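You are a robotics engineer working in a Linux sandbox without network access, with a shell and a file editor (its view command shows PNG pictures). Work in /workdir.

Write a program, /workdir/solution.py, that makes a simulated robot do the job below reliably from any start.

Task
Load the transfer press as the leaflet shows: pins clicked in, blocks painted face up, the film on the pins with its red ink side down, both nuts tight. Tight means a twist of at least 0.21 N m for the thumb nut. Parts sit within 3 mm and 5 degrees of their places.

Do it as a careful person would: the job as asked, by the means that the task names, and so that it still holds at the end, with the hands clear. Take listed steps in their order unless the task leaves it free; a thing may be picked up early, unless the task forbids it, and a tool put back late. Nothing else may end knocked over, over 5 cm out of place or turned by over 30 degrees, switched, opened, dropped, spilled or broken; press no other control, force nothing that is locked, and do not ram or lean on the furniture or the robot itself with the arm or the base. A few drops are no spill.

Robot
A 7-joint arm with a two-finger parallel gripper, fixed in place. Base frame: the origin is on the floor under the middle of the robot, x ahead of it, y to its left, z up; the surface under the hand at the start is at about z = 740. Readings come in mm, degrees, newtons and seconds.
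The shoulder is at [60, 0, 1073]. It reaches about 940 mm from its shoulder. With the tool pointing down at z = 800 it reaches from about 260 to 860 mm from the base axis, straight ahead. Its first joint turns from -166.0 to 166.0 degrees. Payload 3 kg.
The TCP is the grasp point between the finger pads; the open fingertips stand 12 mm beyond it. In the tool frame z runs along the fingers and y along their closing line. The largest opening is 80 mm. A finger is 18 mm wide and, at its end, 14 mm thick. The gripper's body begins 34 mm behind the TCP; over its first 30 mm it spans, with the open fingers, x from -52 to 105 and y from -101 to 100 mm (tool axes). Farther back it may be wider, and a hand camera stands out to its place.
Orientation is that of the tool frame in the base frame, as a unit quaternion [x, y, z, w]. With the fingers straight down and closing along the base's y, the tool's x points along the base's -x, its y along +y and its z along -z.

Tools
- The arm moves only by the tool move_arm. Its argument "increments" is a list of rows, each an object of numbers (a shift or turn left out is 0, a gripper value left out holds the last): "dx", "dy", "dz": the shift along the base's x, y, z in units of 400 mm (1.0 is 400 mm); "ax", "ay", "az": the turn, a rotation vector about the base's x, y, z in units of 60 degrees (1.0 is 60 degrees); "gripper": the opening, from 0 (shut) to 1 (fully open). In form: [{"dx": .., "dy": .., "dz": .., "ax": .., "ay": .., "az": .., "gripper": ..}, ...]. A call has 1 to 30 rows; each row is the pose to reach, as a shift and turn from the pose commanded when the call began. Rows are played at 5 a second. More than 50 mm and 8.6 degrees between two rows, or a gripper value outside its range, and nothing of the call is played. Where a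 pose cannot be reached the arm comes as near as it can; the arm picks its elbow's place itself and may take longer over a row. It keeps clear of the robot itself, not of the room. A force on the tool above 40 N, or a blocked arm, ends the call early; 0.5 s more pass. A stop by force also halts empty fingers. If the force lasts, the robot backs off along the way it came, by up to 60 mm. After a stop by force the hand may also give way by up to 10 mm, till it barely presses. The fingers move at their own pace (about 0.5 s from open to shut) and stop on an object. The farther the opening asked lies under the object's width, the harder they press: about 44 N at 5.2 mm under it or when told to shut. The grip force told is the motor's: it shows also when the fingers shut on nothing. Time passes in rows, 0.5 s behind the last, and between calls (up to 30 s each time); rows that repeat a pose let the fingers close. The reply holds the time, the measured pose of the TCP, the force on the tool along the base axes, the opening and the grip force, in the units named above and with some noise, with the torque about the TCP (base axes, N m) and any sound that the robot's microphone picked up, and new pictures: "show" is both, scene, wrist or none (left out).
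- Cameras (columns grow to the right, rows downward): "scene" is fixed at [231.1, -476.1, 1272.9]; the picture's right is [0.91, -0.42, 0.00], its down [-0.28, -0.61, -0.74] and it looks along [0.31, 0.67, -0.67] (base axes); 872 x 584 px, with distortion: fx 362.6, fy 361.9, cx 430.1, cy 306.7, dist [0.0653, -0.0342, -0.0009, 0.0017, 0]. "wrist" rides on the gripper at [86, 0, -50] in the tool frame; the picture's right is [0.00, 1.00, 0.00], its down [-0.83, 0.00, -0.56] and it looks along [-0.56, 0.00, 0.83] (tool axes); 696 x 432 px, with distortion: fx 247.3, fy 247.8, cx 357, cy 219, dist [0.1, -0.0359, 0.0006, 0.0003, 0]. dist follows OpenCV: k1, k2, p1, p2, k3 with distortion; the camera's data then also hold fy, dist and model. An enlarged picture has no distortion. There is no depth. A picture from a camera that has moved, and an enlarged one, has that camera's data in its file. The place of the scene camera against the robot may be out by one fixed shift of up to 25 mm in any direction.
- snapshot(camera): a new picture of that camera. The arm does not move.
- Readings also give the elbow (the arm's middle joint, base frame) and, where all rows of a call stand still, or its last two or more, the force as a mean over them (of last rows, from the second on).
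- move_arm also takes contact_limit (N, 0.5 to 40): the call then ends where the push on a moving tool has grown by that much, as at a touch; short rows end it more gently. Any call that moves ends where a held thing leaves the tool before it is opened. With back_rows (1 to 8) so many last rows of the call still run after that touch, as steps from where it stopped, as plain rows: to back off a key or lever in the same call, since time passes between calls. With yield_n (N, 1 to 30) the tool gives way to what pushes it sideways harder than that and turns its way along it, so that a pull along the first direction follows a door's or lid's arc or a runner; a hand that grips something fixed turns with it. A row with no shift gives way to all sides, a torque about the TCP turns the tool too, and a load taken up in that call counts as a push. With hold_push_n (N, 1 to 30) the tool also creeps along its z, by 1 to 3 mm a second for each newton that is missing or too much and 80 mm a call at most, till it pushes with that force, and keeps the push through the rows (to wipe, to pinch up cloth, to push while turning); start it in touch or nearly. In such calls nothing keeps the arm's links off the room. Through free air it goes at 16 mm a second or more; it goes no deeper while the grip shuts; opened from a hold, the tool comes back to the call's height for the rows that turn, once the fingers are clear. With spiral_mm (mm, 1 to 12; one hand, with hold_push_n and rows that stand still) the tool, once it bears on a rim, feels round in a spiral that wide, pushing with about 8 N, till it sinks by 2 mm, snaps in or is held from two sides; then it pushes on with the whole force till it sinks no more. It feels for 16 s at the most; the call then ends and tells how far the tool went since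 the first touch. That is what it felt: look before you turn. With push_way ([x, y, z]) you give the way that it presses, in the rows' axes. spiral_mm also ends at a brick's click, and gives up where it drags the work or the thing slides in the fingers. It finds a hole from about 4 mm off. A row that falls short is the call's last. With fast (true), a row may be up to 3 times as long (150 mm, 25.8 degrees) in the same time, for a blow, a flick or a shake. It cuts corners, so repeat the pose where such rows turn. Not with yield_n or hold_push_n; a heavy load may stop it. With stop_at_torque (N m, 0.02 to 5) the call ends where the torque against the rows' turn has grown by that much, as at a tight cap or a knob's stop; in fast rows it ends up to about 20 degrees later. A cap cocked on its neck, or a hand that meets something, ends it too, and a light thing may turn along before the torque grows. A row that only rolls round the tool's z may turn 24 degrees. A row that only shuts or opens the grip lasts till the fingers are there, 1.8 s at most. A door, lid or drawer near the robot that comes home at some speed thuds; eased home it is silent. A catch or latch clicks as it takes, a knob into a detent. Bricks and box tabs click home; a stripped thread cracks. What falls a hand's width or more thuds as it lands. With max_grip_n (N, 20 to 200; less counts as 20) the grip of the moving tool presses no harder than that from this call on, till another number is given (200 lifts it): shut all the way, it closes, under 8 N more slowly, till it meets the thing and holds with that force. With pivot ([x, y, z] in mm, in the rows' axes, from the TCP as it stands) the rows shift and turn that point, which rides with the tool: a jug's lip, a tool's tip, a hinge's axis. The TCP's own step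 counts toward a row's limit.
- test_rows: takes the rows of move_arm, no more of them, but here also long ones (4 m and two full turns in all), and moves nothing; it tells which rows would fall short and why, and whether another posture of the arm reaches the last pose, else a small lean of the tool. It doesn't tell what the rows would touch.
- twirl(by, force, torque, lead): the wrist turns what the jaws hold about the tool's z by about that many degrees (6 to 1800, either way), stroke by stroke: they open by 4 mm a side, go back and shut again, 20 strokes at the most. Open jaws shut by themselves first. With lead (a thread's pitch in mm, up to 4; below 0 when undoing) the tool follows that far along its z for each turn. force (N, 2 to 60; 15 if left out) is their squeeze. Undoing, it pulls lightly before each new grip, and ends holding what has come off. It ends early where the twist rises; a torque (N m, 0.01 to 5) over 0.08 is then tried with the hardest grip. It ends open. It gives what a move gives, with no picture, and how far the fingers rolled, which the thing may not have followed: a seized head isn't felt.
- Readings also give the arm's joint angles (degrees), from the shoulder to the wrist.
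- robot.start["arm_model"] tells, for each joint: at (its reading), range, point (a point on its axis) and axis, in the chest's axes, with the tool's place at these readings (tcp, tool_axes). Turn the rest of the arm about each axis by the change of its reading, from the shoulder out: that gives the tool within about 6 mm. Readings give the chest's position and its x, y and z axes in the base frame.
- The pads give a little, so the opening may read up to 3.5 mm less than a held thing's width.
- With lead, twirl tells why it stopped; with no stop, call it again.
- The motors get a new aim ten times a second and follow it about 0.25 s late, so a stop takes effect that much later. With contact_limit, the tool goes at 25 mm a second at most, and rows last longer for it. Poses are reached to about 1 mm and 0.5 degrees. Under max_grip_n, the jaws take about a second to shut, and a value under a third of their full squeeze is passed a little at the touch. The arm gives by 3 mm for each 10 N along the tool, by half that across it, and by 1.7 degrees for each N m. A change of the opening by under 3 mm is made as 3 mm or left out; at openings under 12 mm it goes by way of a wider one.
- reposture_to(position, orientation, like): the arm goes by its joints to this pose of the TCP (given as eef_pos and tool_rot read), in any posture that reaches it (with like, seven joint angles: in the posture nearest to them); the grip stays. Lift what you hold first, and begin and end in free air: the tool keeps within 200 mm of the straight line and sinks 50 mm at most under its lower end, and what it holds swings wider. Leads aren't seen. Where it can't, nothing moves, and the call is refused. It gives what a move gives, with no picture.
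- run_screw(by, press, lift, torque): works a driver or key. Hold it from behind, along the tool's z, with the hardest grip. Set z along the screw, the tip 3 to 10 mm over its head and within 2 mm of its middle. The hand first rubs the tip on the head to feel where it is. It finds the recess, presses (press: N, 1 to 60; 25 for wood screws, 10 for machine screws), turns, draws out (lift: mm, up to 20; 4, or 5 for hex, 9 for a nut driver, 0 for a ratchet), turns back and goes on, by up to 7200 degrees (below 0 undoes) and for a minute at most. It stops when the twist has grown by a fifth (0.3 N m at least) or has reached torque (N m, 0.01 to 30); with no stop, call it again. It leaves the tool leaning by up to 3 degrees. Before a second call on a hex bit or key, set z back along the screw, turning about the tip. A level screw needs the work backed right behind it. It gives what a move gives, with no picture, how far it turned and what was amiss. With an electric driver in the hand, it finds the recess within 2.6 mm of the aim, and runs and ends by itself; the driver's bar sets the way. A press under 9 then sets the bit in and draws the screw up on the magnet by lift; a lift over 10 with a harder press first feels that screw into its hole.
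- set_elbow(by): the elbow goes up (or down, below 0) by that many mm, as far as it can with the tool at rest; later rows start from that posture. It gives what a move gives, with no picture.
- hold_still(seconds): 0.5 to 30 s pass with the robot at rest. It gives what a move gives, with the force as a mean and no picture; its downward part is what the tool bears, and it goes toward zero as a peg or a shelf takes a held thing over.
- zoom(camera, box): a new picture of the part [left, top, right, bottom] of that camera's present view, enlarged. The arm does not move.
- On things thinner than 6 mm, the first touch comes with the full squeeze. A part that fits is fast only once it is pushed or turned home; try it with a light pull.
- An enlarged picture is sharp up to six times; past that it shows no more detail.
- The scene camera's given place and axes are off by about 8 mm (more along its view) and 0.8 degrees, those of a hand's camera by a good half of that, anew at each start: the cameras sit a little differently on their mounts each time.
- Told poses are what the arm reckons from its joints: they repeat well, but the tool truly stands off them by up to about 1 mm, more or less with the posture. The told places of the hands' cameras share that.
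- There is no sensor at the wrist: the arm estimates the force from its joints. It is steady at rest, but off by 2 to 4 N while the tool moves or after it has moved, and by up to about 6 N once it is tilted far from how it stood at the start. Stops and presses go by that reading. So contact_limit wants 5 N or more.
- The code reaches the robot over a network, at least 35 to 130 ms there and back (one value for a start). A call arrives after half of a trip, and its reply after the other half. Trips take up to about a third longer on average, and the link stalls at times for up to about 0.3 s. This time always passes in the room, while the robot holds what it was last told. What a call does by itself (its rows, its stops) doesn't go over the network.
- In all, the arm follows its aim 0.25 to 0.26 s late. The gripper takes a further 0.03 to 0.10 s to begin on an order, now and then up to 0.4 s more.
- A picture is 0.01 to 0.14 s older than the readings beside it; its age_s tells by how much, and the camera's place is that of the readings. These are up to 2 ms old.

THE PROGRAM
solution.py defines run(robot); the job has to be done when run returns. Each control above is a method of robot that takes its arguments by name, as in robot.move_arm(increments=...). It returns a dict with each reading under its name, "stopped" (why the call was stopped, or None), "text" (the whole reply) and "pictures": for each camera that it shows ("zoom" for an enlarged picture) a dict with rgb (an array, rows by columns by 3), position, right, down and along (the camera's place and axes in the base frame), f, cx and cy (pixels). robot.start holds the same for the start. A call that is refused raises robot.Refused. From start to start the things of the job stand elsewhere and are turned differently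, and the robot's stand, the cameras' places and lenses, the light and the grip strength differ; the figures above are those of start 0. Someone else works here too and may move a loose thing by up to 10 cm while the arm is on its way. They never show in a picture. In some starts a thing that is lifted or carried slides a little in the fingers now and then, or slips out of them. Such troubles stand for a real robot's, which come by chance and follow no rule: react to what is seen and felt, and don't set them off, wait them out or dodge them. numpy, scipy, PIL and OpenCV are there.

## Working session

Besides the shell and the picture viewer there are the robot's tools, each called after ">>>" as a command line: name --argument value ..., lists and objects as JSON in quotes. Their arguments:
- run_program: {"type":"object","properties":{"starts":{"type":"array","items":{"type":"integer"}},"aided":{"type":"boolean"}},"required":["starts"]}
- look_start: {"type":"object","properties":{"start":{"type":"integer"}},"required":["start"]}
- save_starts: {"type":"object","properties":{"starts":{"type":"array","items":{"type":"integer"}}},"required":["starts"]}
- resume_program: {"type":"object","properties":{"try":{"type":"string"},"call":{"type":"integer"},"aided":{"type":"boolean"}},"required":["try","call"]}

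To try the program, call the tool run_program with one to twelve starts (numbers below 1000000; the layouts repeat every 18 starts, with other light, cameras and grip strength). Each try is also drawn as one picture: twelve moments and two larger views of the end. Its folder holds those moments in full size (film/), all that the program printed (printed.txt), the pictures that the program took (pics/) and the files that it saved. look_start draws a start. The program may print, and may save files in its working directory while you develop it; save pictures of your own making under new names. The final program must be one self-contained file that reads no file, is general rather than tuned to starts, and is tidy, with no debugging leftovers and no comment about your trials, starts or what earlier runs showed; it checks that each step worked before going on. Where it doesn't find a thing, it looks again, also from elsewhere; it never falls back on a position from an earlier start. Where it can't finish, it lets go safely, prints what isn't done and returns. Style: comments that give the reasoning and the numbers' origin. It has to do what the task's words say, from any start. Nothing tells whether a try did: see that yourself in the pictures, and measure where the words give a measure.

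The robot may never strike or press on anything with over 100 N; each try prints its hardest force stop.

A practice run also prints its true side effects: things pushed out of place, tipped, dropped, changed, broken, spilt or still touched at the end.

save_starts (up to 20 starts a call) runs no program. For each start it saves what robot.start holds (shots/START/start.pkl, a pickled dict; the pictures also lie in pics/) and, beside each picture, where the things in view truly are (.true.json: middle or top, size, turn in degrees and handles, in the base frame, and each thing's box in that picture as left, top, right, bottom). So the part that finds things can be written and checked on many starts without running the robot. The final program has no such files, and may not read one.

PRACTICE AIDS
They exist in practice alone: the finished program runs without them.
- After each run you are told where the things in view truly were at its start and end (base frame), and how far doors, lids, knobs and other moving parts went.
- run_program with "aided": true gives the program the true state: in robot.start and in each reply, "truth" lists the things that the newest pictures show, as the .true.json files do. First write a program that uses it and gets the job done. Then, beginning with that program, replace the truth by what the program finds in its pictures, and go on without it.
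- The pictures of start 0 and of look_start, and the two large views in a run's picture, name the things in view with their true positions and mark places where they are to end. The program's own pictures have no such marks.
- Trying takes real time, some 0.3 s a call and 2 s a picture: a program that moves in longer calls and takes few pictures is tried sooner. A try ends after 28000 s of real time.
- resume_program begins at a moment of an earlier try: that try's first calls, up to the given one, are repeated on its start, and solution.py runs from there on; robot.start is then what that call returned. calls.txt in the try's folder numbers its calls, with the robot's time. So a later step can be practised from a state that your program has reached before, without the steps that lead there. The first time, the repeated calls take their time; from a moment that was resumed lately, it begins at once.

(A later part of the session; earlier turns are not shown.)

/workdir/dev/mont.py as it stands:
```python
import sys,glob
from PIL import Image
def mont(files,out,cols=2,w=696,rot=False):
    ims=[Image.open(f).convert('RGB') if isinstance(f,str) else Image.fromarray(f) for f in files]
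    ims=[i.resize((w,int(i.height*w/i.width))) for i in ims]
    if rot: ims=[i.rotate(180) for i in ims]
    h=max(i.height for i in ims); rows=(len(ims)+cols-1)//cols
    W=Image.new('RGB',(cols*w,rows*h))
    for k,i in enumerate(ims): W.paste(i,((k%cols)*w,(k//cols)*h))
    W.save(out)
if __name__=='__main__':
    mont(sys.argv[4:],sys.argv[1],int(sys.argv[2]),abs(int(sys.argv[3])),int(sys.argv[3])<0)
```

>>> run_program --starts '[2,3,9,12,14,17]'

```text
start 2: the program ran to its end; ended at 74 s after 48 calls; force stops 0; side effects: none; picture: runs/008_start2/film.png
truly, at the start (base frame, mm): white painting block middle [596.0, 114.0, 749.0], turned -43.0 degrees; yellow painting block middle [633.0, 17.0, 749.0], turned -133.0 degrees; blue painting block middle [529.0, 183.0, 749.0], turned -42.0 degrees; pressure collar middle [542.0, 98.0, 752.0], turned 109.0 degrees; pressure collar middle [370.0, 330.0, 761.0], turned -79.0 degrees; mounted film middle [499.0, 413.0, 823.0], turned -45.0 degrees; press platen middle [919.0, 62.0, 761.0], turned 42.0 degrees; register pin middle [513.0, 250.0, 747.0], turned 48.0 degrees; thumb nut middle [276.0, 373.0, 748.0], turned -129.0 degrees; register pin middle [455.0, 197.0, 747.0], turned 120.0 degrees; thumb nut middle [534.0, 496.0, 748.0], turned -122.0 degrees; fittings board middle [415.0, 331.0, 748.0], turned -44.0 degrees; film holder middle [497.0, 411.0, 756.0], turned -45.0 degrees
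truly, at the end (base frame, mm): white painting block middle [596.0, 114.0, 749.0], turned -43.0 degrees; yellow painting block middle [633.0, 17.0, 749.0], turned -133.0 degrees; blue painting block middle [529.0, 183.0, 749.0], turned -42.0 degrees; pressure collar middle [542.0, 98.0, 752.0], turned 109.0 degrees; pressure collar middle [370.0, 330.0, 761.0], turned -79.0 degrees; mounted film middle [499.0, 413.0, 823.0], turned -45.0 degrees; press platen middle [919.0, 62.0, 761.0], turned 42.0 degrees; register pin middle [513.0, 250.0, 747.0], turned 48.0 degrees; thumb nut middle [276.0, 373.0, 748.0], turned -129.0 degrees; register pin middle [455.0, 197.0, 747.0], turned 120.0 degrees; thumb nut middle [534.0, 496.0, 748.0], turned -122.0 degrees; leaflet middle [793.0, 341.0, 873.0], turned -45.0 degrees; transfer press middle [675.0, 222.0, 789.0], turned -45.0 degrees
truly, parts that move: brown mailer left inner wall turns from 90 (shut) to 0 (open) degrees: -0 at the start, -0 to -0 on the way, -0 at the end; brown mailer left wall top turns from 90 (shut) to 0 (open) degrees: -0 at the start, -0 to -0 on the way, -0 at the end; brown mailer left outer wall turns from 90 (shut) to 0 (open) degrees: -0 at the start, -0 to -0 on the way, -0 at the end; brown mailer left front ear turns from 90 (shut) to 0 (open) degrees: -0 at the start, -0 to -0 on the way, -0 at the end; brown mailer left back ear turns from 90 (shut) to 0 (open) degrees: 0 at the start, 0 to 0 on the way, 0 at the end; brown mailer left lid wing turns from 90 (shut) to 0 (open) degrees: 0 at the start, 0 to 0 on the way, 0 at the end
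28.528721570968628

start 3: the program ran to its end; ended at 71 s after 46 calls; force stops 1, the hardest at 40 N; side effects: none; picture: runs/008_start3/film.png
truly, at the start (base frame, mm): white painting block middle [547.0, 108.0, 749.0], turned -60.0 degrees; yellow painting block middle [630.0, -5.0, 749.0], turned 170.0 degrees; blue painting block middle [465.0, 187.0, 749.0], turned -55.0 degrees; pressure collar middle [381.0, 392.0, 745.0], turned 154.0 degrees; pressure collar middle [254.0, 418.0, 745.0], turned -36.0 degrees; mounted film middle [425.0, 427.0, 823.0], turned -45.0 degrees; press platen middle [874.0, 55.0, 761.0], turned 37.0 degrees; register pin middle [291.0, 274.0, 747.0], turned 111.0 degrees; thumb nut middle [385.0, 199.0, 748.0], turned 148.0 degrees; register pin middle [422.0, 257.0, 747.0], turned -156.0 degrees; thumb nut middle [495.0, 104.0, 752.0], turned -103.0 degrees; fittings board middle [349.0, 320.0, 748.0], turned -45.0 degrees; film holder middle [423.0, 426.0, 756.0], turned -45.0 degrees; transfer press middle [604.0, 222.0, 789.0], turned -45.0 degrees; leaflet middle [722.0, 341.0, 873.0], turned -45.0 degrees
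truly, at the end (base frame, mm): white painting block middle [547.0, 108.0, 749.0], turned -60.0 degrees; yellow painting block middle [630.0, -5.0, 749.0], turned 170.0 degrees; blue painting block middle [465.0, 187.0, 749.0], turned -55.0 degrees; pressure collar middle [381.0, 392.0, 745.0], turned 154.0 degrees; pressure collar middle [254.0, 418.0, 745.0], turned -36.0 degrees; mounted film middle [425.0, 427.0, 823.0], turned -45.0 degrees; press platen middle [874.0, 55.0, 761.0], turned 37.0 degrees; register pin middle [291.0, 274.0, 747.0], turned 111.0 degrees; thumb nut middle [385.0, 199.0, 748.0], turned 148.0 degrees; register pin middle [422.0, 257.0, 747.0], turned -156.0 degrees; thumb nut middle [495.0, 104.0, 752.0], turned -103.0 degrees; leaflet middle [722.0, 341.0, 873.0], turned -45.0 degrees; transfer press middle [604.0, 222.0, 789.0], turned -45.0 degrees
truly, parts that move: brown mailer left inner wall turns from 90 (shut) to 0 (open) degrees: -0 at the start, -0 to -0 on the way, -0 at the end; brown mailer left wall top turns from 90 (shut) to 0 (open) degrees: -0 at the start, -0 to -0 on the way, -0 at the end; brown mailer left outer wall turns from 90 (shut) to 0 (open) degrees: -0 at the start, -0 to -0 on the way, -0 at the end; brown mailer left back ear turns from 90 (shut) to 0 (open) degrees: 0 at the start, 0 to 0 on the way, 0 at the end; brown mailer left front ear turns from 90 (shut) to 0 (open) degrees: -0 at the start, -0 to -0 on the way, -0 at the end; brown mailer left lid wing turns from 90 (shut) to 0 (open) degrees: 0 at the start, 0 to 0 on the way, 0 at the end
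-285 125 a move ended early (stopped in row 14: the force on the tool passed its limit at 40 N (the readings are from after the stop); the commanded pose is now the measured one)
29.248374700546265

start 9: the program ran to its end; ended at 103 s after 55 calls; force stops 0; side effects: none; picture: runs/008_start9/film.png
truly, at the start (base frame, mm): white painting block middle [360.0, 366.0, 749.0], turned -52.0 degrees; yellow painting block middle [439.0, 294.0, 749.0], turned 67.0 degrees; blue painting block middle [281.0, 412.0, 749.0], turned -40.0 degrees; pressure collar middle [195.0, 459.0, 752.0], turned -131.0 degrees; pressure collar middle [103.0, 519.0, 745.0], turned -100.0 degrees; mounted film middle [242.0, 673.0, 823.0], turned -42.0 degrees; press platen middle [626.0, 242.0, 761.0], turned 35.0 degrees; register pin middle [76.0, 560.0, 747.0], turned -60.0 degrees; thumb nut middle [272.0, 750.0, 748.0], turned -2.0 degrees; register pin middle [76.0, 641.0, 747.0], turned 87.0 degrees; thumb nut middle [232.0, 413.0, 748.0], turned -175.0 degrees; fittings board middle [172.0, 568.0, 748.0], turned -45.0 degrees; film holder middle [240.0, 671.0, 756.0], turned -42.0 degrees; transfer press middle [427.0, 470.0, 789.0], turned -45.0 degrees
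truly, at the end (base frame, mm): white painting block middle [360.0, 366.0, 749.0], turned -52.0 degrees; yellow painting block middle [439.0, 294.0, 749.0], turned 67.0 degrees; blue painting block middle [281.0, 412.0, 749.0], turned -40.0 degrees; pressure collar middle [195.0, 459.0, 752.0], turned -131.0 degrees; pressure collar middle [103.0, 519.0, 745.0], turned -100.0 degrees; mounted film middle [242.0, 673.0, 823.0], turned -42.0 degrees; press platen middle [626.0, 242.0, 761.0], turned 35.0 degrees; register pin middle [76.0, 560.0, 747.0], turned -60.0 degrees; thumb nut middle [272.0, 750.0, 748.0], turned -2.0 degrees; register pin middle [76.0, 641.0, 747.0], turned 87.0 degrees; thumb nut middle [232.0, 413.0, 748.0], turned -175.0 degrees; leaflet middle [546.0, 588.0, 873.0], turned -45.0 degrees; transfer press middle [427.0, 470.0, 789.0], turned -45.0 degrees
truly, parts that move: brown mailer left inner wall turns from 90 (shut) to 0 (open) degrees: -0 at the start, -0 to -0 on the way, -0 at the end; brown mailer left wall top turns from 90 (shut) to 0 (open) degrees: -0 at the start, -0 to -0 on the way, -0 at the end; brown mailer left outer wall turns from 90 (shut) to 0 (open) degrees: -0 at the start, -0 to -0 on the way, -0 at the end; brown mailer left back ear turns from 90 (shut) to 0 (open) degrees: 0 at the start, 0 to 0 on the way, 0 at the end; brown mailer left front ear turns from 90 (shut) to 0 (open) degrees: -0 at the start, -0 to -0 on the way, -0 at the end; brown mailer left lid wing turns from 90 (shut) to 0 (open) degrees: 0 at the start, 0 to 0 on the way, 0 at the end
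35.295806646347046

start 12: the program ran to its end; ended at 74 s after 47 calls; force stops 1, the hardest at 40 N; side effects: none; picture: runs/008_start12/film.png
truly, at the start (base frame, mm): white painting block middle [464.0, 75.0, 749.0], turned 121.0 degrees; yellow painting block middle [542.0, 14.0, 749.0], turned 37.0 degrees; blue painting block middle [403.0, 177.0, 749.0], turned 111.0 degrees; pressure collar middle [254.0, 226.0, 745.0], turned -36.0 degrees; pressure collar middle [323.0, 291.0, 761.0], turned -156.0 degrees; mounted film middle [387.0, 378.0, 823.0], turned -42.0 degrees; press platen middle [808.0, -5.0, 761.0], turned 42.0 degrees; register pin middle [511.0, 508.0, 747.0], turned 12.0 degrees; thumb nut middle [396.0, 69.0, 748.0], turned 25.0 degrees; register pin middle [417.0, 497.0, 747.0], turned -179.0 degrees; thumb nut middle [238.0, 342.0, 752.0], turned 131.0 degrees; fittings board middle [313.0, 285.0, 748.0], turned -45.0 degrees; film holder middle [386.0, 376.0, 756.0], turned -42.0 degrees
truly, at the end (base frame, mm): white painting block middle [464.0, 75.0, 749.0], turned 121.0 degrees; yellow painting block middle [542.0, 14.0, 749.0], turned 37.0 degrees; blue painting block middle [403.0, 177.0, 749.0], turned 111.0 degrees; pressure collar middle [254.0, 226.0, 745.0], turned -36.0 degrees; pressure collar middle [323.0, 291.0, 761.0], turned -156.0 degrees; mounted film middle [387.0, 378.0, 823.0], turned -42.0 degrees; press platen middle [808.0, -5.0, 761.0], turned 42.0 degrees; register pin middle [511.0, 508.0, 747.0], turned 12.0 degrees; thumb nut middle [396.0, 69.0, 748.0], turned 25.0 degrees; register pin middle [417.0, 497.0, 747.0], turned -179.0 degrees; thumb nut middle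 [238.0, 342.0, 752.0], turned 131.0 degrees; leaflet middle [687.0, 305.0, 873.0], turned -45.0 degrees; transfer press middle [568.0, 187.0, 789.0], turned -45.0 degrees
truly, parts that move: brown mailer left inner wall turns from 90 (shut) to 0 (open) degrees: -0 at the start, -0 to -0 on the way, -0 at the end; brown mailer left wall top turns from 90 (shut) to 0 (open) degrees: -0 at the start, -0 to -0 on the way, -0 at the end; brown mailer left outer wall turns from 90 (shut) to 0 (open) degrees: -0 at the start, -0 to -0 on the way, -0 at the end; brown mailer left back ear turns from 90 (shut) to 0 (open) degrees: 0 at the start, 0 to 0 on the way, 0 at the end; brown mailer left front ear turns from 90 (shut) to 0 (open) degrees: -0 at the start, -0 to -0 on the way, -0 at the end; brown mailer left lid wing turns from 90 (shut) to 0 (open) degrees: 0 at the start, 0 to 0 on the way, 0 at the end
-285 125 a move ended early (stopped in row 11: the force on the tool passed its limit at 40 N (the readings are from after the stop); the commanded pose is now the measured one)
30.130566120147705

start 14: the program ran to its end; ended at 80 s after 51 calls; force stops 0; side effects: none; picture: runs/008_start14/film.png
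truly, at the start (base frame, mm): white painting block middle [338.0, 600.0, 749.0], turned 6.0 degrees; yellow painting block middle [480.0, 604.0, 749.0], turned -161.0 degrees; blue painting block middle [217.0, 559.0, 749.0], turned -170.0 degrees; pressure collar middle [200.0, 640.0, 745.0], turned 145.0 degrees; pressure collar middle [130.0, 557.0, 745.0], turned -30.0 degrees; mounted film middle [48.0, 753.0, 823.0], turned 0.0 degrees; press platen middle [616.0, 682.0, 761.0], turned 77.0 degrees; register pin middle [-68.0, 666.0, 747.0], turned 101.0 degrees; thumb nut middle [299.0, 583.0, 748.0], turned -72.0 degrees; register pin middle [85.0, 535.0, 747.0], turned 135.0 degrees; thumb nut middle [39.0, 664.0, 764.0], turned -118.0 degrees
truly, at the end (base frame, mm): white painting block middle [338.0, 600.0, 749.0], turned 6.0 degrees; yellow painting block middle [480.0, 604.0, 749.0], turned -161.0 degrees; blue painting block middle [217.0, 559.0, 749.0], turned -170.0 degrees; pressure collar middle [200.0, 640.0, 745.0], turned 145.0 degrees; pressure collar middle [130.0, 557.0, 745.0], turned -30.0 degrees; mounted film middle [48.0, 753.0, 823.0], turned 0.0 degrees; press platen middle [616.0, 682.0, 761.0], turned 77.0 degrees; register pin middle [-68.0, 666.0, 747.0], turned 101.0 degrees; thumb nut middle [299.0, 583.0, 748.0], turned -72.0 degrees; register pin middle [85.0, 535.0, 747.0], turned 135.0 degrees; thumb nut middle [39.0, 664.0, 764.0], turned -118.0 degrees
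truly, parts that move: brown mailer left inner wall turns from 90 (shut) to 0 (open) degrees: -0 at the start, -0 to -0 on the way, -0 at the end; brown mailer left wall top turns from 90 (shut) to 0 (open) degrees: -0 at the start, -0 to -0 on the way, -0 at the end; brown mailer left outer wall turns from 90 (shut) to 0 (open) degrees: -0 at the start, -0 to -0 on the way, -0 at the end; brown mailer left front ear turns from 90 (shut) to 0 (open) degrees: -0 at the start, -0 to -0 on the way, -0 at the end; brown mailer left back ear turns from 90 (shut) to 0 (open) degrees: 0 at the start, 0 to 0 on the way, 0 at the end
32.78893446922302

start 17: the program ran to its end; ended at 75 s after 46 calls; force stops 0; side effects: none; picture: runs/008_start17/film.png
truly, at the start (base frame, mm): white painting block middle [566.0, 3.0, 749.0], turned 153.0 degrees; yellow painting block middle [472.0, 82.0, 749.0], turned 70.0 degrees; blue painting block middle [371.0, 158.0, 749.0], turned -66.0 degrees; pressure collar middle [429.0, 158.0, 745.0], turned 88.0 degrees; pressure collar middle [330.0, 216.0, 745.0], turned -110.0 degrees; mounted film middle [357.0, 427.0, 823.0], turned -45.0 degrees; press platen middle [792.0, 76.0, 761.0], turned 52.0 degrees; register pin middle [407.0, 495.0, 747.0], turned 157.0 degrees; thumb nut middle [312.0, 291.0, 764.0], turned -97.0 degrees; register pin middle [354.0, 261.0, 747.0], turned 6.0 degrees; thumb nut middle [238.0, 419.0, 755.0], turned -138.0 degrees; film holder middle [355.0, 425.0, 756.0], turned -45.0 degrees; fittings board middle [274.0, 326.0, 748.0], turned -48.0 degrees; leaflet middle [652.0, 341.0, 873.0], turned -45.0 degrees; transfer press middle [533.0, 222.0, 789.0], turned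 -45.0 degrees
truly, at the end (base frame, mm): white painting block middle [566.0, 3.0, 749.0], turned 153.0 degrees; yellow painting block middle [472.0, 82.0, 749.0], turned 70.0 degrees; blue painting block middle [371.0, 158.0, 749.0], turned -66.0 degrees; pressure collar middle [429.0, 158.0, 745.0], turned 88.0 degrees; pressure collar middle [330.0, 216.0, 745.0], turned -110.0 degrees; mounted film middle [357.0, 427.0, 823.0], turned -45.0 degrees; press platen middle [792.0, 76.0, 761.0], turned 52.0 degrees; register pin middle [407.0, 495.0, 747.0], turned 157.0 degrees; thumb nut middle [312.0, 291.0, 764.0], turned -97.0 degrees; register pin middle [354.0, 261.0, 747.0], turned 6.0 degrees; thumb nut middle [238.0, 419.0, 755.0], turned -138.0 degrees; leaflet middle [652.0, 341.0, 873.0], turned -45.0 degrees; transfer press middle [533.0, 222.0, 789.0], turned -45.0 degrees
truly, parts that move: brown mailer left inner wall turns from 90 (shut) to 0 (open) degrees: -0 at the start, -0 to -0 on the way, -0 at the end; brown mailer left wall top turns from 90 (shut) to 0 (open) degrees: -0 at the start, -0 to -0 on the way, -0 at the end; brown mailer left outer wall turns from 90 (shut) to 0 (open) degrees: -0 at the start, -0 to -0 on the way, -0 at the end; brown mailer left back ear turns from 90 (shut) to 0 (open) degrees: 0 at the start, 0 to 0 on the way, 0 at the end; brown mailer left front ear turns from 90 (shut) to 0 (open) degrees: -0 at the start, -0 to -0 on the way, -0 at the end; brown mailer left lid wing turns from 90 (shut) to 0 (open) degrees: 0 at the start, 0 to 0 on the way, 0 at the end
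-285 125 a move ended early (stopped in row 13: the arm was blocked (hand on something outside); the commanded pose is now the measured one)
31.38522982597351
```

```bash
cd /workdir; grep -h -A1 calibrated runs/008*/dbg.txt; python3 dev/mont.py /tmp/a.png 5 -380 $(ls runs/008_start{2,12}/pics/*zoom.png | awk 'NR>5&&NR<16||NR>21&&NR<32');  python3 dev/mont.py /tmp/b.png 6 -230 $(for d in runs/008*; do ls $d/pics/*zoom.png | tail -1; done)
```

```text
calibrated [568.27 186.85 740.11   0.01   0.04 -45.31] [ 2.86  2.84  7.59  0.62 -0.12 -0.29] [0.88 0.82 0.92 0.8  0.86]
  per view [-0.02 -0.01  0.08 -0.08  0.04  0.01  0.05 -0.11  0.06  0.07  0.03 -0.04 -0.02  0.04 -0.17]
--
calibrated [320.67 733.94 740.61  -0.02  -0.03  -0.2 ] [ 2.23 -0.44  4.64  0.33 -0.13  0.25] [0.87 0.81 0.9  0.79 0.89]
  per view [-0.08  0.06  0.03 -0.09 -0.07  0.01  0.01 -0.04 -0.    0.16 -0.12  0.21  0.04  0.14  0.02]
--
calibrated [533.39 221.92 740.61  -0.02   0.01 -45.1 ] [-0.46 -1.21  3.73  0.35  0.03  0.31] [0.8  0.81 0.91 0.81 0.88]
  per view [-0.02 -0.01 -0.1  -0.06 -0.06  0.09  0.12 -0.07  0.04  0.03  0.12  0.16 -0.11  0.01  0.15]
--
calibrated [674.98 222.33 740.36  -0.02  -0.06 -44.99] [ 3.14 -0.74 -0.24 -0.43 -0.09 -0.14] [0.82 0.85 0.92 0.81 0.86]
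  per view [ 0.03 -0.04  0.02 -0.07  0.12  0.06 -0.01 -0.04  0.06 -0.05 -0.04 -0.17  0.23  0.02 -0.03]
--
calibrated [604.71 223.   739.63   0.02  -0.06 -44.89] [ 0.96  0.3  -7.87  0.35  0.29 -0.15] [0.81 0.84 0.92 0.8  0.89]
  per view [ 0.03 -0.02 -0.23  0.05 -0.02 -0.15 -0.02 -0.01  0.18 -0.23  0.06 -0.02  0.03 -0.11  0.07]
--
calibrated [427.38 469.46 740.73  -0.    -0.04 -45.02] [-0.83  0.77  5.04 -0.13 -0.11 -0.24] [0.81 0.8  0.91 0.8  0.87]
  per view [ 0.08 -0.02  0.04 -0.12  0.05 -0.01 -0.    0.01 -0.   -0.23  0.04  0.04  0.14 -0.03 -0.11]
```

```bash
cd /workdir; cat runs/008_start3/dbg.txt | tail -n +3; grep -n "" runs/008_start3/calls.txt | sed -n 22,30p; ls runs/008_start3/film; python3 dev/mont.py /tmp/c.png 2 696 runs/008_start3/film/0[5-7]* runs/008_start3/pics/02[5-9]_zoom.png
```

```text
-270 -115 0 -0.08 [ 34.7   6.9  15.1 118.3   0.   75.    5. ]
-270 -115 70 69.8 [ 42.3 -17.6   5.1 147.7   1.8  49.9 -68.8]
-285 125 0 41.15 [ 52.3  46.4   5.4  57.  -12.2  93.1 -28.6]
-285 125 70 70.31 [ 36.9  23.1  12.7  97.1  -6.1  60.7 -63.8]
-20 -135 0 0.31 [ 26.2   9.4  -2.5 114.8  -6.9  74.6 -18.8]
-20 -135 70 69.9 [ 21.3 -10.   -6.7 140.   -1.1  49.8 -99.5]
270 -95 0 -0.1 [ 14.2  48.7 -17.4  55.7  -1.1  91.6 -44.1]
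270 -95 70 70.06 [  -2.1   26.8   -3.4   90.6    1.9   62.7 -121.2]
300 110 0 99.93 [  13.7   42.2   -2.8   70.8  -15.6   54.2 -125.5]
300 110 70 10.33 [  1.2  43.4  -4.1  68.3  17.4  61.  -64.4]
22:22 38.5 s move_arm
23:23 40.7 s move_arm
24:24 41.7 s move_arm
25:25 41.8 s zoom
26:26 45.0 s move_arm
27:27 46.0 s move_arm
28:28 46.0 s zoom
29:29 49.2 s move_arm
30:30 50.2 s move_arm
00_0s.png
01_6s.png
02_14s.png
03_20s.png
04_30s.png
05_35s.png
06_41s.png
07_46s.png
08_54s.png
09_59s.png
10_66s.png
11_71s.png
```

View /tmp/c.png

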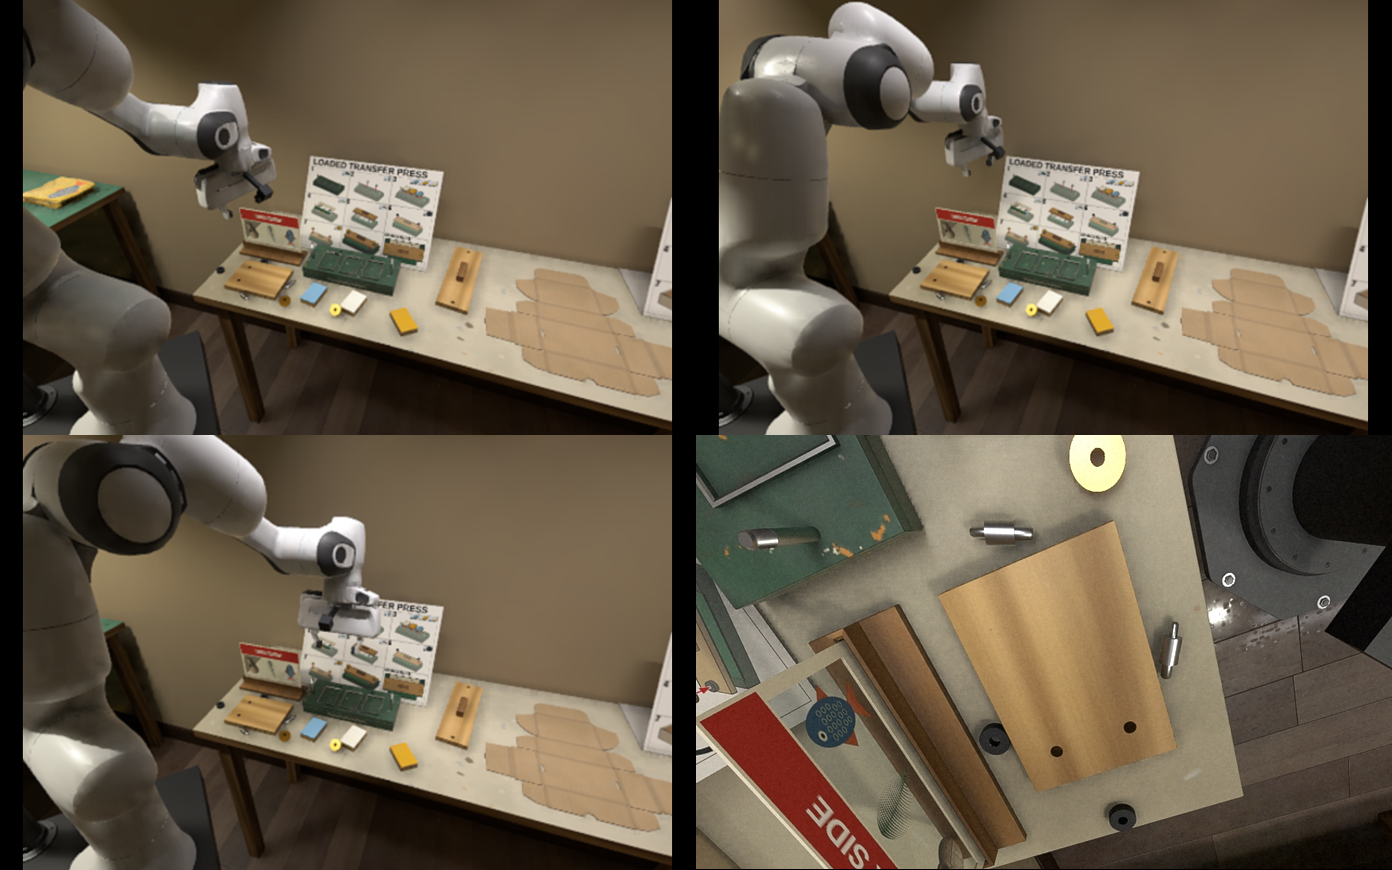

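```bash
cd /workdir && ls && wc -l src/*.py dev/* && cat src/10_geometry.py src/20_vision.py
```

```text
dev
pics
runs
shots
solution.py
src
start0
  206 src/10_geometry.py
  218 src/20_vision.py
   83 src/30_models.py
  165 src/40_arm.py
   69 src/50_bench.py
  140 src/60_cell.py
   46 dev/base0.py
    3 dev/build.sh
    5 dev/dbg.py
   25 dev/geofit.py
   17 dev/load.py
   13 dev/main_collect.py
   12 dev/mont.py
 1002 total
import itertools

import cv2
import numpy as np
from scipy.optimize import least_squares
from scipy.spatial.transform import Rotation

# ---------------------------------------------------------------------------------------------
# Poses are 4 x 4 matrices. Lengths are in mm and angles in degrees throughout.
# ---------------------------------------------------------------------------------------------

X, Y, Z = np.eye(3)


def pose(rot=np.eye(3), at=(0, 0, 0)):
    out = np.eye(4)
    out[:3, :3], out[:3, 3] = rot, at
    return out


def shift(x=0.0, y=0.0, z=0.0):
    return pose(at=(x, y, z))


def turn(axis, angle):
    return pose(cv2.Rodrigues(np.radians(angle) * np.asarray(axis, float))[0])


def twist(v):
    """The pose of three shifts and a rotation vector."""
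    return pose(cv2.Rodrigues(np.radians(np.asarray(v[3:], float)))[0], v[:3])


def untwist(t):
    return np.r_[t[:3, 3], Rotation.from_matrix(t[:3, :3]).as_rotvec(degrees=True)]


def inv(t):
    return pose(t[:3, :3].T, -t[:3, :3].T @ t[:3, 3])


def apply(t, points):
    return np.asarray(points, float) @ t[:3, :3].T + t[:3, 3]


def unit(v):
    v = np.asarray(v, float)
    return v / np.maximum(np.linalg.norm(v, axis=-1, keepdims=True), 1e-9)


def angle_between(a, b):
    return np.degrees(np.arccos(np.clip(unit(a) @ unit(b), -1, 1)))


def heading(v):
    return np.degrees(np.arctan2(v[1], v[0]))


def distance(a, b):
    return np.linalg.norm(a[:3, 3] - b[:3, 3])


def about(point, motion):
    """The turn `motion`, made about `point` instead of the origin."""
    return shift(*point) @ motion @ shift(*-np.asarray(point, float))


def swing(a, b):
    """The smallest turn that takes direction a to direction b."""
    axis = np.cross(a, b)
    if np.linalg.norm(axis) < 1e-6:
        axis = np.cross(a, (0.6, 0.8, 0.01))
    return turn(unit(axis), angle_between(a, b))


def between(a, b, part):
    """The pose `part` of the way from a to b: a straight line and a turn about one axis."""
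    spin = Rotation.from_matrix(b[:3, :3] @ a[:3, :3].T).as_rotvec(degrees=True)
    return pose(twist(np.r_[0, 0, 0, spin * part])[:3, :3] @ a[:3, :3],
                a[:3, 3] + part * (b[:3, 3] - a[:3, 3]))


def steps_between(a, b, mm, degrees):
    gap = untwist(inv(a) @ b)
    return max(1, int(np.ceil(max(np.linalg.norm(gap[:3]) / mm, np.linalg.norm(gap[3:]) / degrees))))


class Solids:
    """Boxes and cylinders (round about their own z), each a pose and three half sizes."""

    def __init__(self, items=()):
        items = list(items)
        self.poses = np.array([i[0] for i in items], float).reshape(-1, 4, 4)
        self.halves = np.array([i[1] for i in items], float).reshape(-1, 3)
        self.round = np.array([i[2] for i in items], bool)

    def __iter__(self):
        return zip(self.poses, self.halves, self.round)

    def __add__(self, other):
        return Solids([*self, *other])

    def moved(self, t):
        return Solids(zip(t @ self.poses, self.halves, self.round))

    def extent(self, axes):
        """How far each solid reaches from its middle along the given axes (solid, axis, 3)."""
        local = np.abs(axes @ self.poses[:, :3, :3]) * self.halves[:, None]
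        across = np.where(self.round[:, None], np.hypot(local[..., 0], local[..., 1]),
                          local[..., 0] + local[..., 1])
        return across + local[..., 2]

    def gaps(self, other):
        """Clearance from each of these solids to the nearest of `other`, by separating axes.

        It is never more than the true distance, and below zero where two solids overlap."""
        mine, theirs = len(self.round), len(other.round)
        a = np.broadcast_to(self.poses[:, None, :3, :3].swapaxes(2, 3), (mine, theirs, 3, 3))
        b = np.broadcast_to(other.poses[None, :, :3, :3].swapaxes(2, 3), (mine, theirs, 3, 3))
        offset = other.poses[None, :, :3, 3] - self.poses[:, None, :3, 3]
        crossed = np.cross(a[:, :, :, None], b[:, :, None]).reshape(mine, theirs, 9, 3)
        radial = [offset - (offset * m[:, :, 2]).sum(-1, keepdims=True) * m[:, :, 2] for m in (a, b)]
        axes = unit(np.concatenate([a, b, crossed, np.stack(radial, 2)], 2))
        gap = np.abs((axes * offset[:, :, None]).sum(-1))
        gap -= self.extent(axes.reshape(mine, -1, 3)).reshape(gap.shape)
        gap -= other.extent(axes.swapaxes(0, 1).reshape(theirs, -1, 3)).reshape(theirs, mine, -1).swapaxes(0, 1)
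        gap[np.linalg.norm(axes, axis=-1) < 0.5] = -1e3
        return gap.max(2).min(1)

    def hide(self, points, eye, shrink=0.15):
        """Which points are hidden from the eye. Solids shrink a little to spare their own edges."""
        hidden = np.zeros(len(points), bool)
        for t, half, is_round in self:
            start = apply(inv(t), points)
            ray = apply(inv(t), eye) - start
            ray[np.abs(ray) < 1e-9] = 1e-9
            half = half - shrink
            first, second = (-half - start) / ray, (half - start) / ray
            enter = np.maximum(np.minimum(first, second).max(1), 0)
            leave = np.minimum(np.maximum(first, second).min(1), 1)
            if is_round:
                speed = (ray[:, :2] ** 2).sum(1)
                nearest = -(start[:, :2] * ray[:, :2]).sum(1) / speed
                inside = nearest ** 2 - ((start[:, :2] ** 2).sum(1) - half[0] ** 2) / speed
                chord = np.sqrt(np.maximum(inside, 0))
                enter, leave = np.maximum(enter, nearest - chord), np.minimum(leave, nearest + chord)
            hidden |= leave > enter
        return hidden


def box(x, y, z):
    """A box from its three ranges."""
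    ranges = np.sort(np.array([x, y, z], float), axis=1)
    return shift(*ranges.mean(1)), (ranges[:, 1] - ranges[:, 0]) / 2, False


def rod(radius, z, x=0.0, y=0.0):
    return shift(x, y, np.mean(z)), np.array([radius, radius, abs(z[1] - z[0]) / 2]), True


def line(a, b, spacing):
    """Samples along an edge, as rows of a point and the edge's direction there."""
    a, b = np.array(a, float), np.array(b, float)
    count = max(2, int(np.linalg.norm(b - a) / spacing))
    parts = (np.arange(count)[:, None] + 0.5) / count
    return np.c_[a + parts * (b - a), np.tile(unit(b - a), (count, 1))]


def rectangle(x, y, z, spacing):
    corners = [(x[0], y[0], z), (x[1], y[0], z), (x[1], y[1], z), (x[0], y[1], z)]
    return np.vstack([line(corners[i - 1], corners[i], spacing) for i in range(4)])


def cage(x, y, z, spacing):
    """The twelve edges of a box."""
    posts = [line((i, j, z[0]), (i, j, z[1]), spacing) for i in x for j in y]
    return np.vstack([rectangle(x, y, z[0], spacing), rectangle(x, y, z[1], spacing), *posts])


def ring(radius, z, count, x=0.0, y=0.0):
    a = np.linspace(0, 2 * np.pi, count, endpoint=False)
    c, s = np.cos(a), np.sin(a)
    return np.c_[x + radius * c, y + radius * s, z + 0 * a, -s, c, 0 * a]


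class Shape:
    """A rigid thing: its solids, its sharp edges, and the rods whose flanks show as outlines."""

    def __init__(self, solids, edges=(), flanks=(), spacing=1.0):
        self.solids = Solids(solids)
        self.edges = np.vstack(edges) if len(edges) else np.zeros((0, 6))
        self.flanks, self.spacing = flanks, spacing

    def outline(self, at, eye, blockers=Solids()):
        """The edge samples that the eye sees of this thing at pose `at`, in the thing's frame."""
        local_eye = apply(inv(at), eye)
        rows = [self.edges]
        for t, half, _ in self.flanks:
            towards = local_eye - t[:3, 3]
            spread = np.degrees(np.arccos(min(1.0, half[0] / max(np.hypot(*towards[:2]), 1e-6))))
            for side in (-1, 1):
                foot = t[:3, 3] + half[0] * turn(Z, heading(towards) + side * spread)[:3, 0]
                rows.append(line(foot - half[2] * Z, foot + half[2] * Z, self.spacing))
        rows = np.vstack(rows)
        rows = rows[~self.solids.hide(rows[:, :3], local_eye)]
        return rows[~blockers.hide(apply(at, rows[:, :3]), eye)]


# ---------------------------------------------------------------------------------------------
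# Seeing. Things are found by matching the edges of their models, which no light changes;
# colour only says where to look and which thing it is.
# ---------------------------------------------------------------------------------------------

def sample(image, uv):
    flat = np.asarray(uv, np.float32).reshape(-1, uv.shape[-2] if uv.ndim > 2 else 1, 2)
    out = cv2.remap(image, flat, None, cv2.INTER_LINEAR, borderMode=cv2.BORDER_REPLICATE)
    return out.reshape(uv.shape[:-1] + image.shape[2:])


class View:
    """A picture with its camera. `correction` takes the told camera pose to the true one."""

    def __init__(self, picture, correction=np.eye(4), blockers=Solids()):
        axes = np.c_[picture["right"], picture["down"], picture["along"]]
        self.told = pose(Rotation.from_matrix(axes).as_matrix(), picture["position"])
        self.camera = self.told @ correction
        self.focal = np.array([picture["f"], picture.get("fy", picture["f"])])
        self.centre = np.array([picture["cx"], picture["cy"]]) - 0.5
        self.dist = np.asarray(picture.get("dist", np.zeros(5)), float)
        self.image = cv2.GaussianBlur(np.asarray(picture["rgb"], np.float32), (0, 0), 0.8)
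        self.size = np.array(self.image.shape[1::-1])
        self.blockers = blockers

    @property
    def eye(self):
        return self.camera[:3, 3]

    def pixels(self, local):
        """Pixels of points in the camera's frame; far outside the picture if they are behind it."""
        x, y = np.moveaxis(local[..., :2] / np.maximum(local[..., 2:], 1e-3), -1, 0)
        k1, k2, p1, p2, _ = self.dist
        # The lens polynomial folds back beyond the picture's corners, so it is held there.
        r2 = np.minimum(x * x + y * y, 2.6)
        gain = 1 + k1 * r2 + k2 * r2 * r2
        bent = np.stack([x * gain + 2 * p1 * x * y + p2 * (r2 + 2 * x * x),
                         y * gain + 2 * p2 * x * y + p1 * (r2 + 2 * y * y)], -1)
        return np.clip(bent * self.focal + self.centre, -1e4, 1e4)

    def project(self, points):
        return self.pixels(apply(inv(self.camera), points))

    def inside(self, uv, margin=2):
        return ((uv >= margin) & (uv <= self.size - 1 - margin)).all(-1)

    def sees(self, points):
        return self.inside(self.project(points)) & ~self.blockers.hide(points, self.eye)

    def colours(self, points):
        points = np.asarray(points, float)
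        return sample(self.image, self.project(points[self.sees(points)])[:, None])[:, 0]

    def scale(self, point):
        """Pixels per mm at a point."""
        return self.focal[0] / max(apply(inv(self.camera), point)[2], 1.0)

    def plan(self, frame, half, mm):
        """The picture laid onto the x-y plane of `frame`, +-half wide, and where it is valid."""
        xs, ys = (np.arange(-int(h / mm), int(h / mm) + 1) * mm for h in half)
        grid = np.stack([*np.meshgrid(xs, ys), np.zeros((len(ys), len(xs)))], -1)
        uv = self.project(apply(frame, grid))
        coarser = self.scale(frame[:3, 3]) * mm
        image = cv2.GaussianBlur(self.image, (0, 0), min(coarser, 8) / 2.5) if coarser > 1.5 else self.image
        return sample(image, uv), self.inside(uv)


# A step in colour of a twentieth of the brightness per pixel counts as half an edge.
HALF_EDGE = 0.05
DIRECTIONS = 12


def edge_maps(image, valid):
    """For each direction, how clearly an edge with that normal passes by each pixel (0 to 1)."""
    dx, dy = (cv2.Sobel(image, cv2.CV_32F, *order, scale=1 / 8) for order in ((1, 0), (0, 1)))
    xx, xy, yy = (dx * dx).mean(2), (dx * dy).mean(2), (dy * dy).mean(2)
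    level = cv2.GaussianBlur(image.mean(2), (0, 0), 2) + 25
    valid = cv2.erode(valid.astype(np.uint8), np.ones((3, 3), np.uint8))
    maps = []
    for a in np.arange(DIRECTIONS) * np.pi / DIRECTIONS:
        across = np.cos(a) ** 2 * xx + np.sin(2 * a) * xy + np.sin(a) ** 2 * yy
        along = np.maximum(xx + yy - across, 0)
        step = np.maximum(np.sqrt(np.maximum(across, 0)) - 1.5 * np.sqrt(along), 0) / level
        maps.append(cv2.GaussianBlur((valid * step / (step + HALF_EDGE)).astype(np.float32), (0, 0), 0.7))
    return maps


def search(view, shape, guesses, reach, mm, keep=3, blockers=Solids()):
    """Slide each guessed pose over +-reach, level, and return those that match edges best."""
    middle = np.mean([g[:3, 3] for g in guesses], 0)
    outlines = []
    for guess in guesses:
        rows = shape.outline(guess, view.eye, blockers)
        rows = rows[::max(1, len(rows) // 120)]
        outlines.append([apply(guess, rows[:, :3]), apply(guess, rows[:, :3] + 0.2 * rows[:, 3:])])
    middle[2] = np.median(np.concatenate([o[0][:, 2] for o in outlines]))

    def flat(points):
        rays = points - view.eye
        return ((view.eye + rays * ((middle[2] - view.eye[2]) / rays[:, 2:]))[:, :2] - middle[:2]) / mm

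    outlines = [[flat(p) for p in o] for o in outlines]
    span = int(reach / mm)
    half = span + int(min(max(np.abs(o[0]).max(initial=0) for o in outlines), 400)) + 2
    maps = edge_maps(*view.plan(shift(*middle), (half * mm + 1e-6,) * 2, mm))
    found = []
    for guess, (points, ahead) in zip(guesses, outlines):
        normals = np.arctan2(*(ahead - points).T[::-1]) + np.pi / 2
        bins = np.round(normals / np.pi * DIRECTIONS).astype(int) % DIRECTIONS
        total = np.zeros((2 * span + 1,) * 2, np.float32)
        for (u, v), k in zip(np.round(points).astype(int) + half - span, bins):
            if 0 <= min(u, v) and max(u, v) <= 2 * (half - span):
                total += maps[k][v:v + 2 * span + 1, u:u + 2 * span + 1]
        _, best, _, (u, v) = cv2.minMaxLoc(total)
        found.append((best / max(len(points), 1), shift((u - span) * mm, (v - span) * mm) @ guess))
    return [f[1] for f in sorted(found, key=lambda f: -f[0])[:keep]]


def seek_edges(view, points, tangents, reach):
    """Look across each model edge, +-reach pixels, for the picture's edge.

    Returns the pixel found, the edge's normal there, and how clear the edge is (0 to 1)."""
    uv = view.project(points)
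    along = unit(view.project(points + 0.2 * tangents) - uv)
    normal = along[:, ::-1] * (1, -1)
    offsets = np.arange(-np.ceil(reach) - 2, np.ceil(reach) + 2.1, 0.5)
    strips = [sample(view.image, (uv + side * along)[:, None] + offsets[:, None] * normal[:, None])
              for side in (-2, 0, 2)]
    profile = sum(strips) / 3
    level = cv2.blur(profile.mean(2), (9, 1))[:, 2:-2] + 25
    step = np.sqrt(((profile[:, 4:] - profile[:, :-4]) ** 2).mean(2)) / 2
    sideways = np.sqrt(((strips[2] - strips[0])[:, 2:-2] ** 2).mean(2)) / 4
    offsets = offsets[2:-2]
    clear = np.maximum(step - sideways, 0) / level
    clear = clear / (clear + HALF_EDGE / 2)
    peak = (step[:, 1:-1] >= step[:, :-2]) & (step[:, 1:-1] > step[:, 2:])
    merit = clear[:, 1:-1] * peak * np.exp(-(offsets[1:-1] / reach) ** 2)
    rows, k = np.arange(len(uv)), merit.argmax(1) + 1
    before, top, after = step[rows, k - 1], step[rows, k], step[rows, k + 1]
    offset = offsets[k] + 0.25 * np.clip((after - before) / np.maximum(2 * top - before - after, 1e-6), -1, 1)
    return uv + offset[:, None] * normal, normal, clear[rows, k] * (merit.max(1) > 0)


def visible_edges(view, shape, at, blockers):
    rows = shape.outline(at, view.eye, blockers + view.blockers)
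    return rows[view.inside(view.project(apply(at, rows[:, :3])), 4)]


def adjust(views, shape, model, freedom, reach, blockers=Solids(), rounds=7):
    """Find the parameters that lay a shape's edges onto those in the pictures.

    model(x) gives the thing's pose and each view's camera pose. `freedom` is how far each
    parameter may be expected to stray from zero; `reach` is the first search width in mm.
    Returns the parameters and their standard errors."""
    freedom = np.asarray(freedom, float)
    free = np.flatnonzero(freedom)
    x, error = np.zeros(len(freedom)), freedom.copy()
    for k in range(rounds):
        at, cameras = model(x)
        matches = []
        for i, (view, camera) in enumerate(zip(views, cameras)):
            view.camera = camera
            rows = visible_edges(view, shape, at, blockers)
            if len(rows):
                width = np.clip(reach * view.scale(at[:3, 3]) * 0.6 ** k, 1.5, 40)
                found = seek_edges(view, apply(at, rows[:, :3]), rows[:, 3:] @ at[:3, :3].T, width)
                matches.append((i, rows[:, :3], *found, np.full(len(rows), width)))
        if not matches:
            break

        def misses(values):
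            at, cameras = model(values)
            return np.concatenate([((views[i].pixels(apply(inv(cameras[i]) @ at, points)) - uv) * normal).sum(1)
                                   for i, points, uv, normal, _, _ in matches])

        clear, width = (np.concatenate([m[j] for m in matches]) for j in (4, 5))
        miss = misses(x)
        slopes = np.stack([(misses(x + 0.01 * np.eye(len(x))[j]) - miss) / 0.01 for j in free], 1)
        move = np.zeros(len(free))
        for tighten in (0.7, 0.5, 0.35):
            # Neighbouring samples share their errors, so each is trusted to two pixels only.
            weight = clear ** 2 / (1 + ((miss + slopes @ move) / (tighten * width)) ** 2) ** 2 / 4
            normal_matrix = slopes.T @ (slopes * weight[:, None]) + np.diag(freedom[free] ** -2)
            move = -np.linalg.solve(normal_matrix, slopes.T @ (weight * miss) + x[free] / freedom[free] ** 2)
        x[free] += move
        error[free] = np.sqrt(np.diag(np.linalg.inv(normal_matrix)))
    for view, camera in zip(views, model(x)[1]):
        view.camera = camera
    return x, error


def support(views, shape, at, blockers=Solids()):
    """The share of a thing's visible edges that the pictures bear out, within 1.5 pixels."""
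    marks = []
    for view in views:
        rows = visible_edges(view, shape, at, blockers)
        if len(rows):
            points = apply(at, rows[:, :3])
            uv, _, clear = seek_edges(view, points, rows[:, 3:] @ at[:3, :3].T, 2.0)
            miss = np.linalg.norm(uv - view.project(points), axis=1)
            marks.append(np.clip(2 * clear - 0.3, 0, 1) * np.exp(-(miss / 1.5) ** 4))
    marks = np.concatenate(marks) if marks else np.zeros(0)
    # A handful of samples proves nothing, hence the extra count below the line.
    return marks.sum() / (len(marks) + 5)


def fit(views, shape, guess, freedom, reach=2.0, blockers=Solids(), axes=None):
    """Refine a pose; returns it with its support. `freedom` is given in `axes` (default: level)."""
    frame = pose(np.eye(3) if axes is None else axes[:3, :3], guess[:3, 3])
    cameras = [view.camera for view in views]

    def model(x):
        return frame @ twist(x) @ inv(frame) @ guess, cameras

    at = model(adjust(views, shape, model, freedom, reach, blockers)[0])[0]
    return at, support(views, shape, at, blockers)
```

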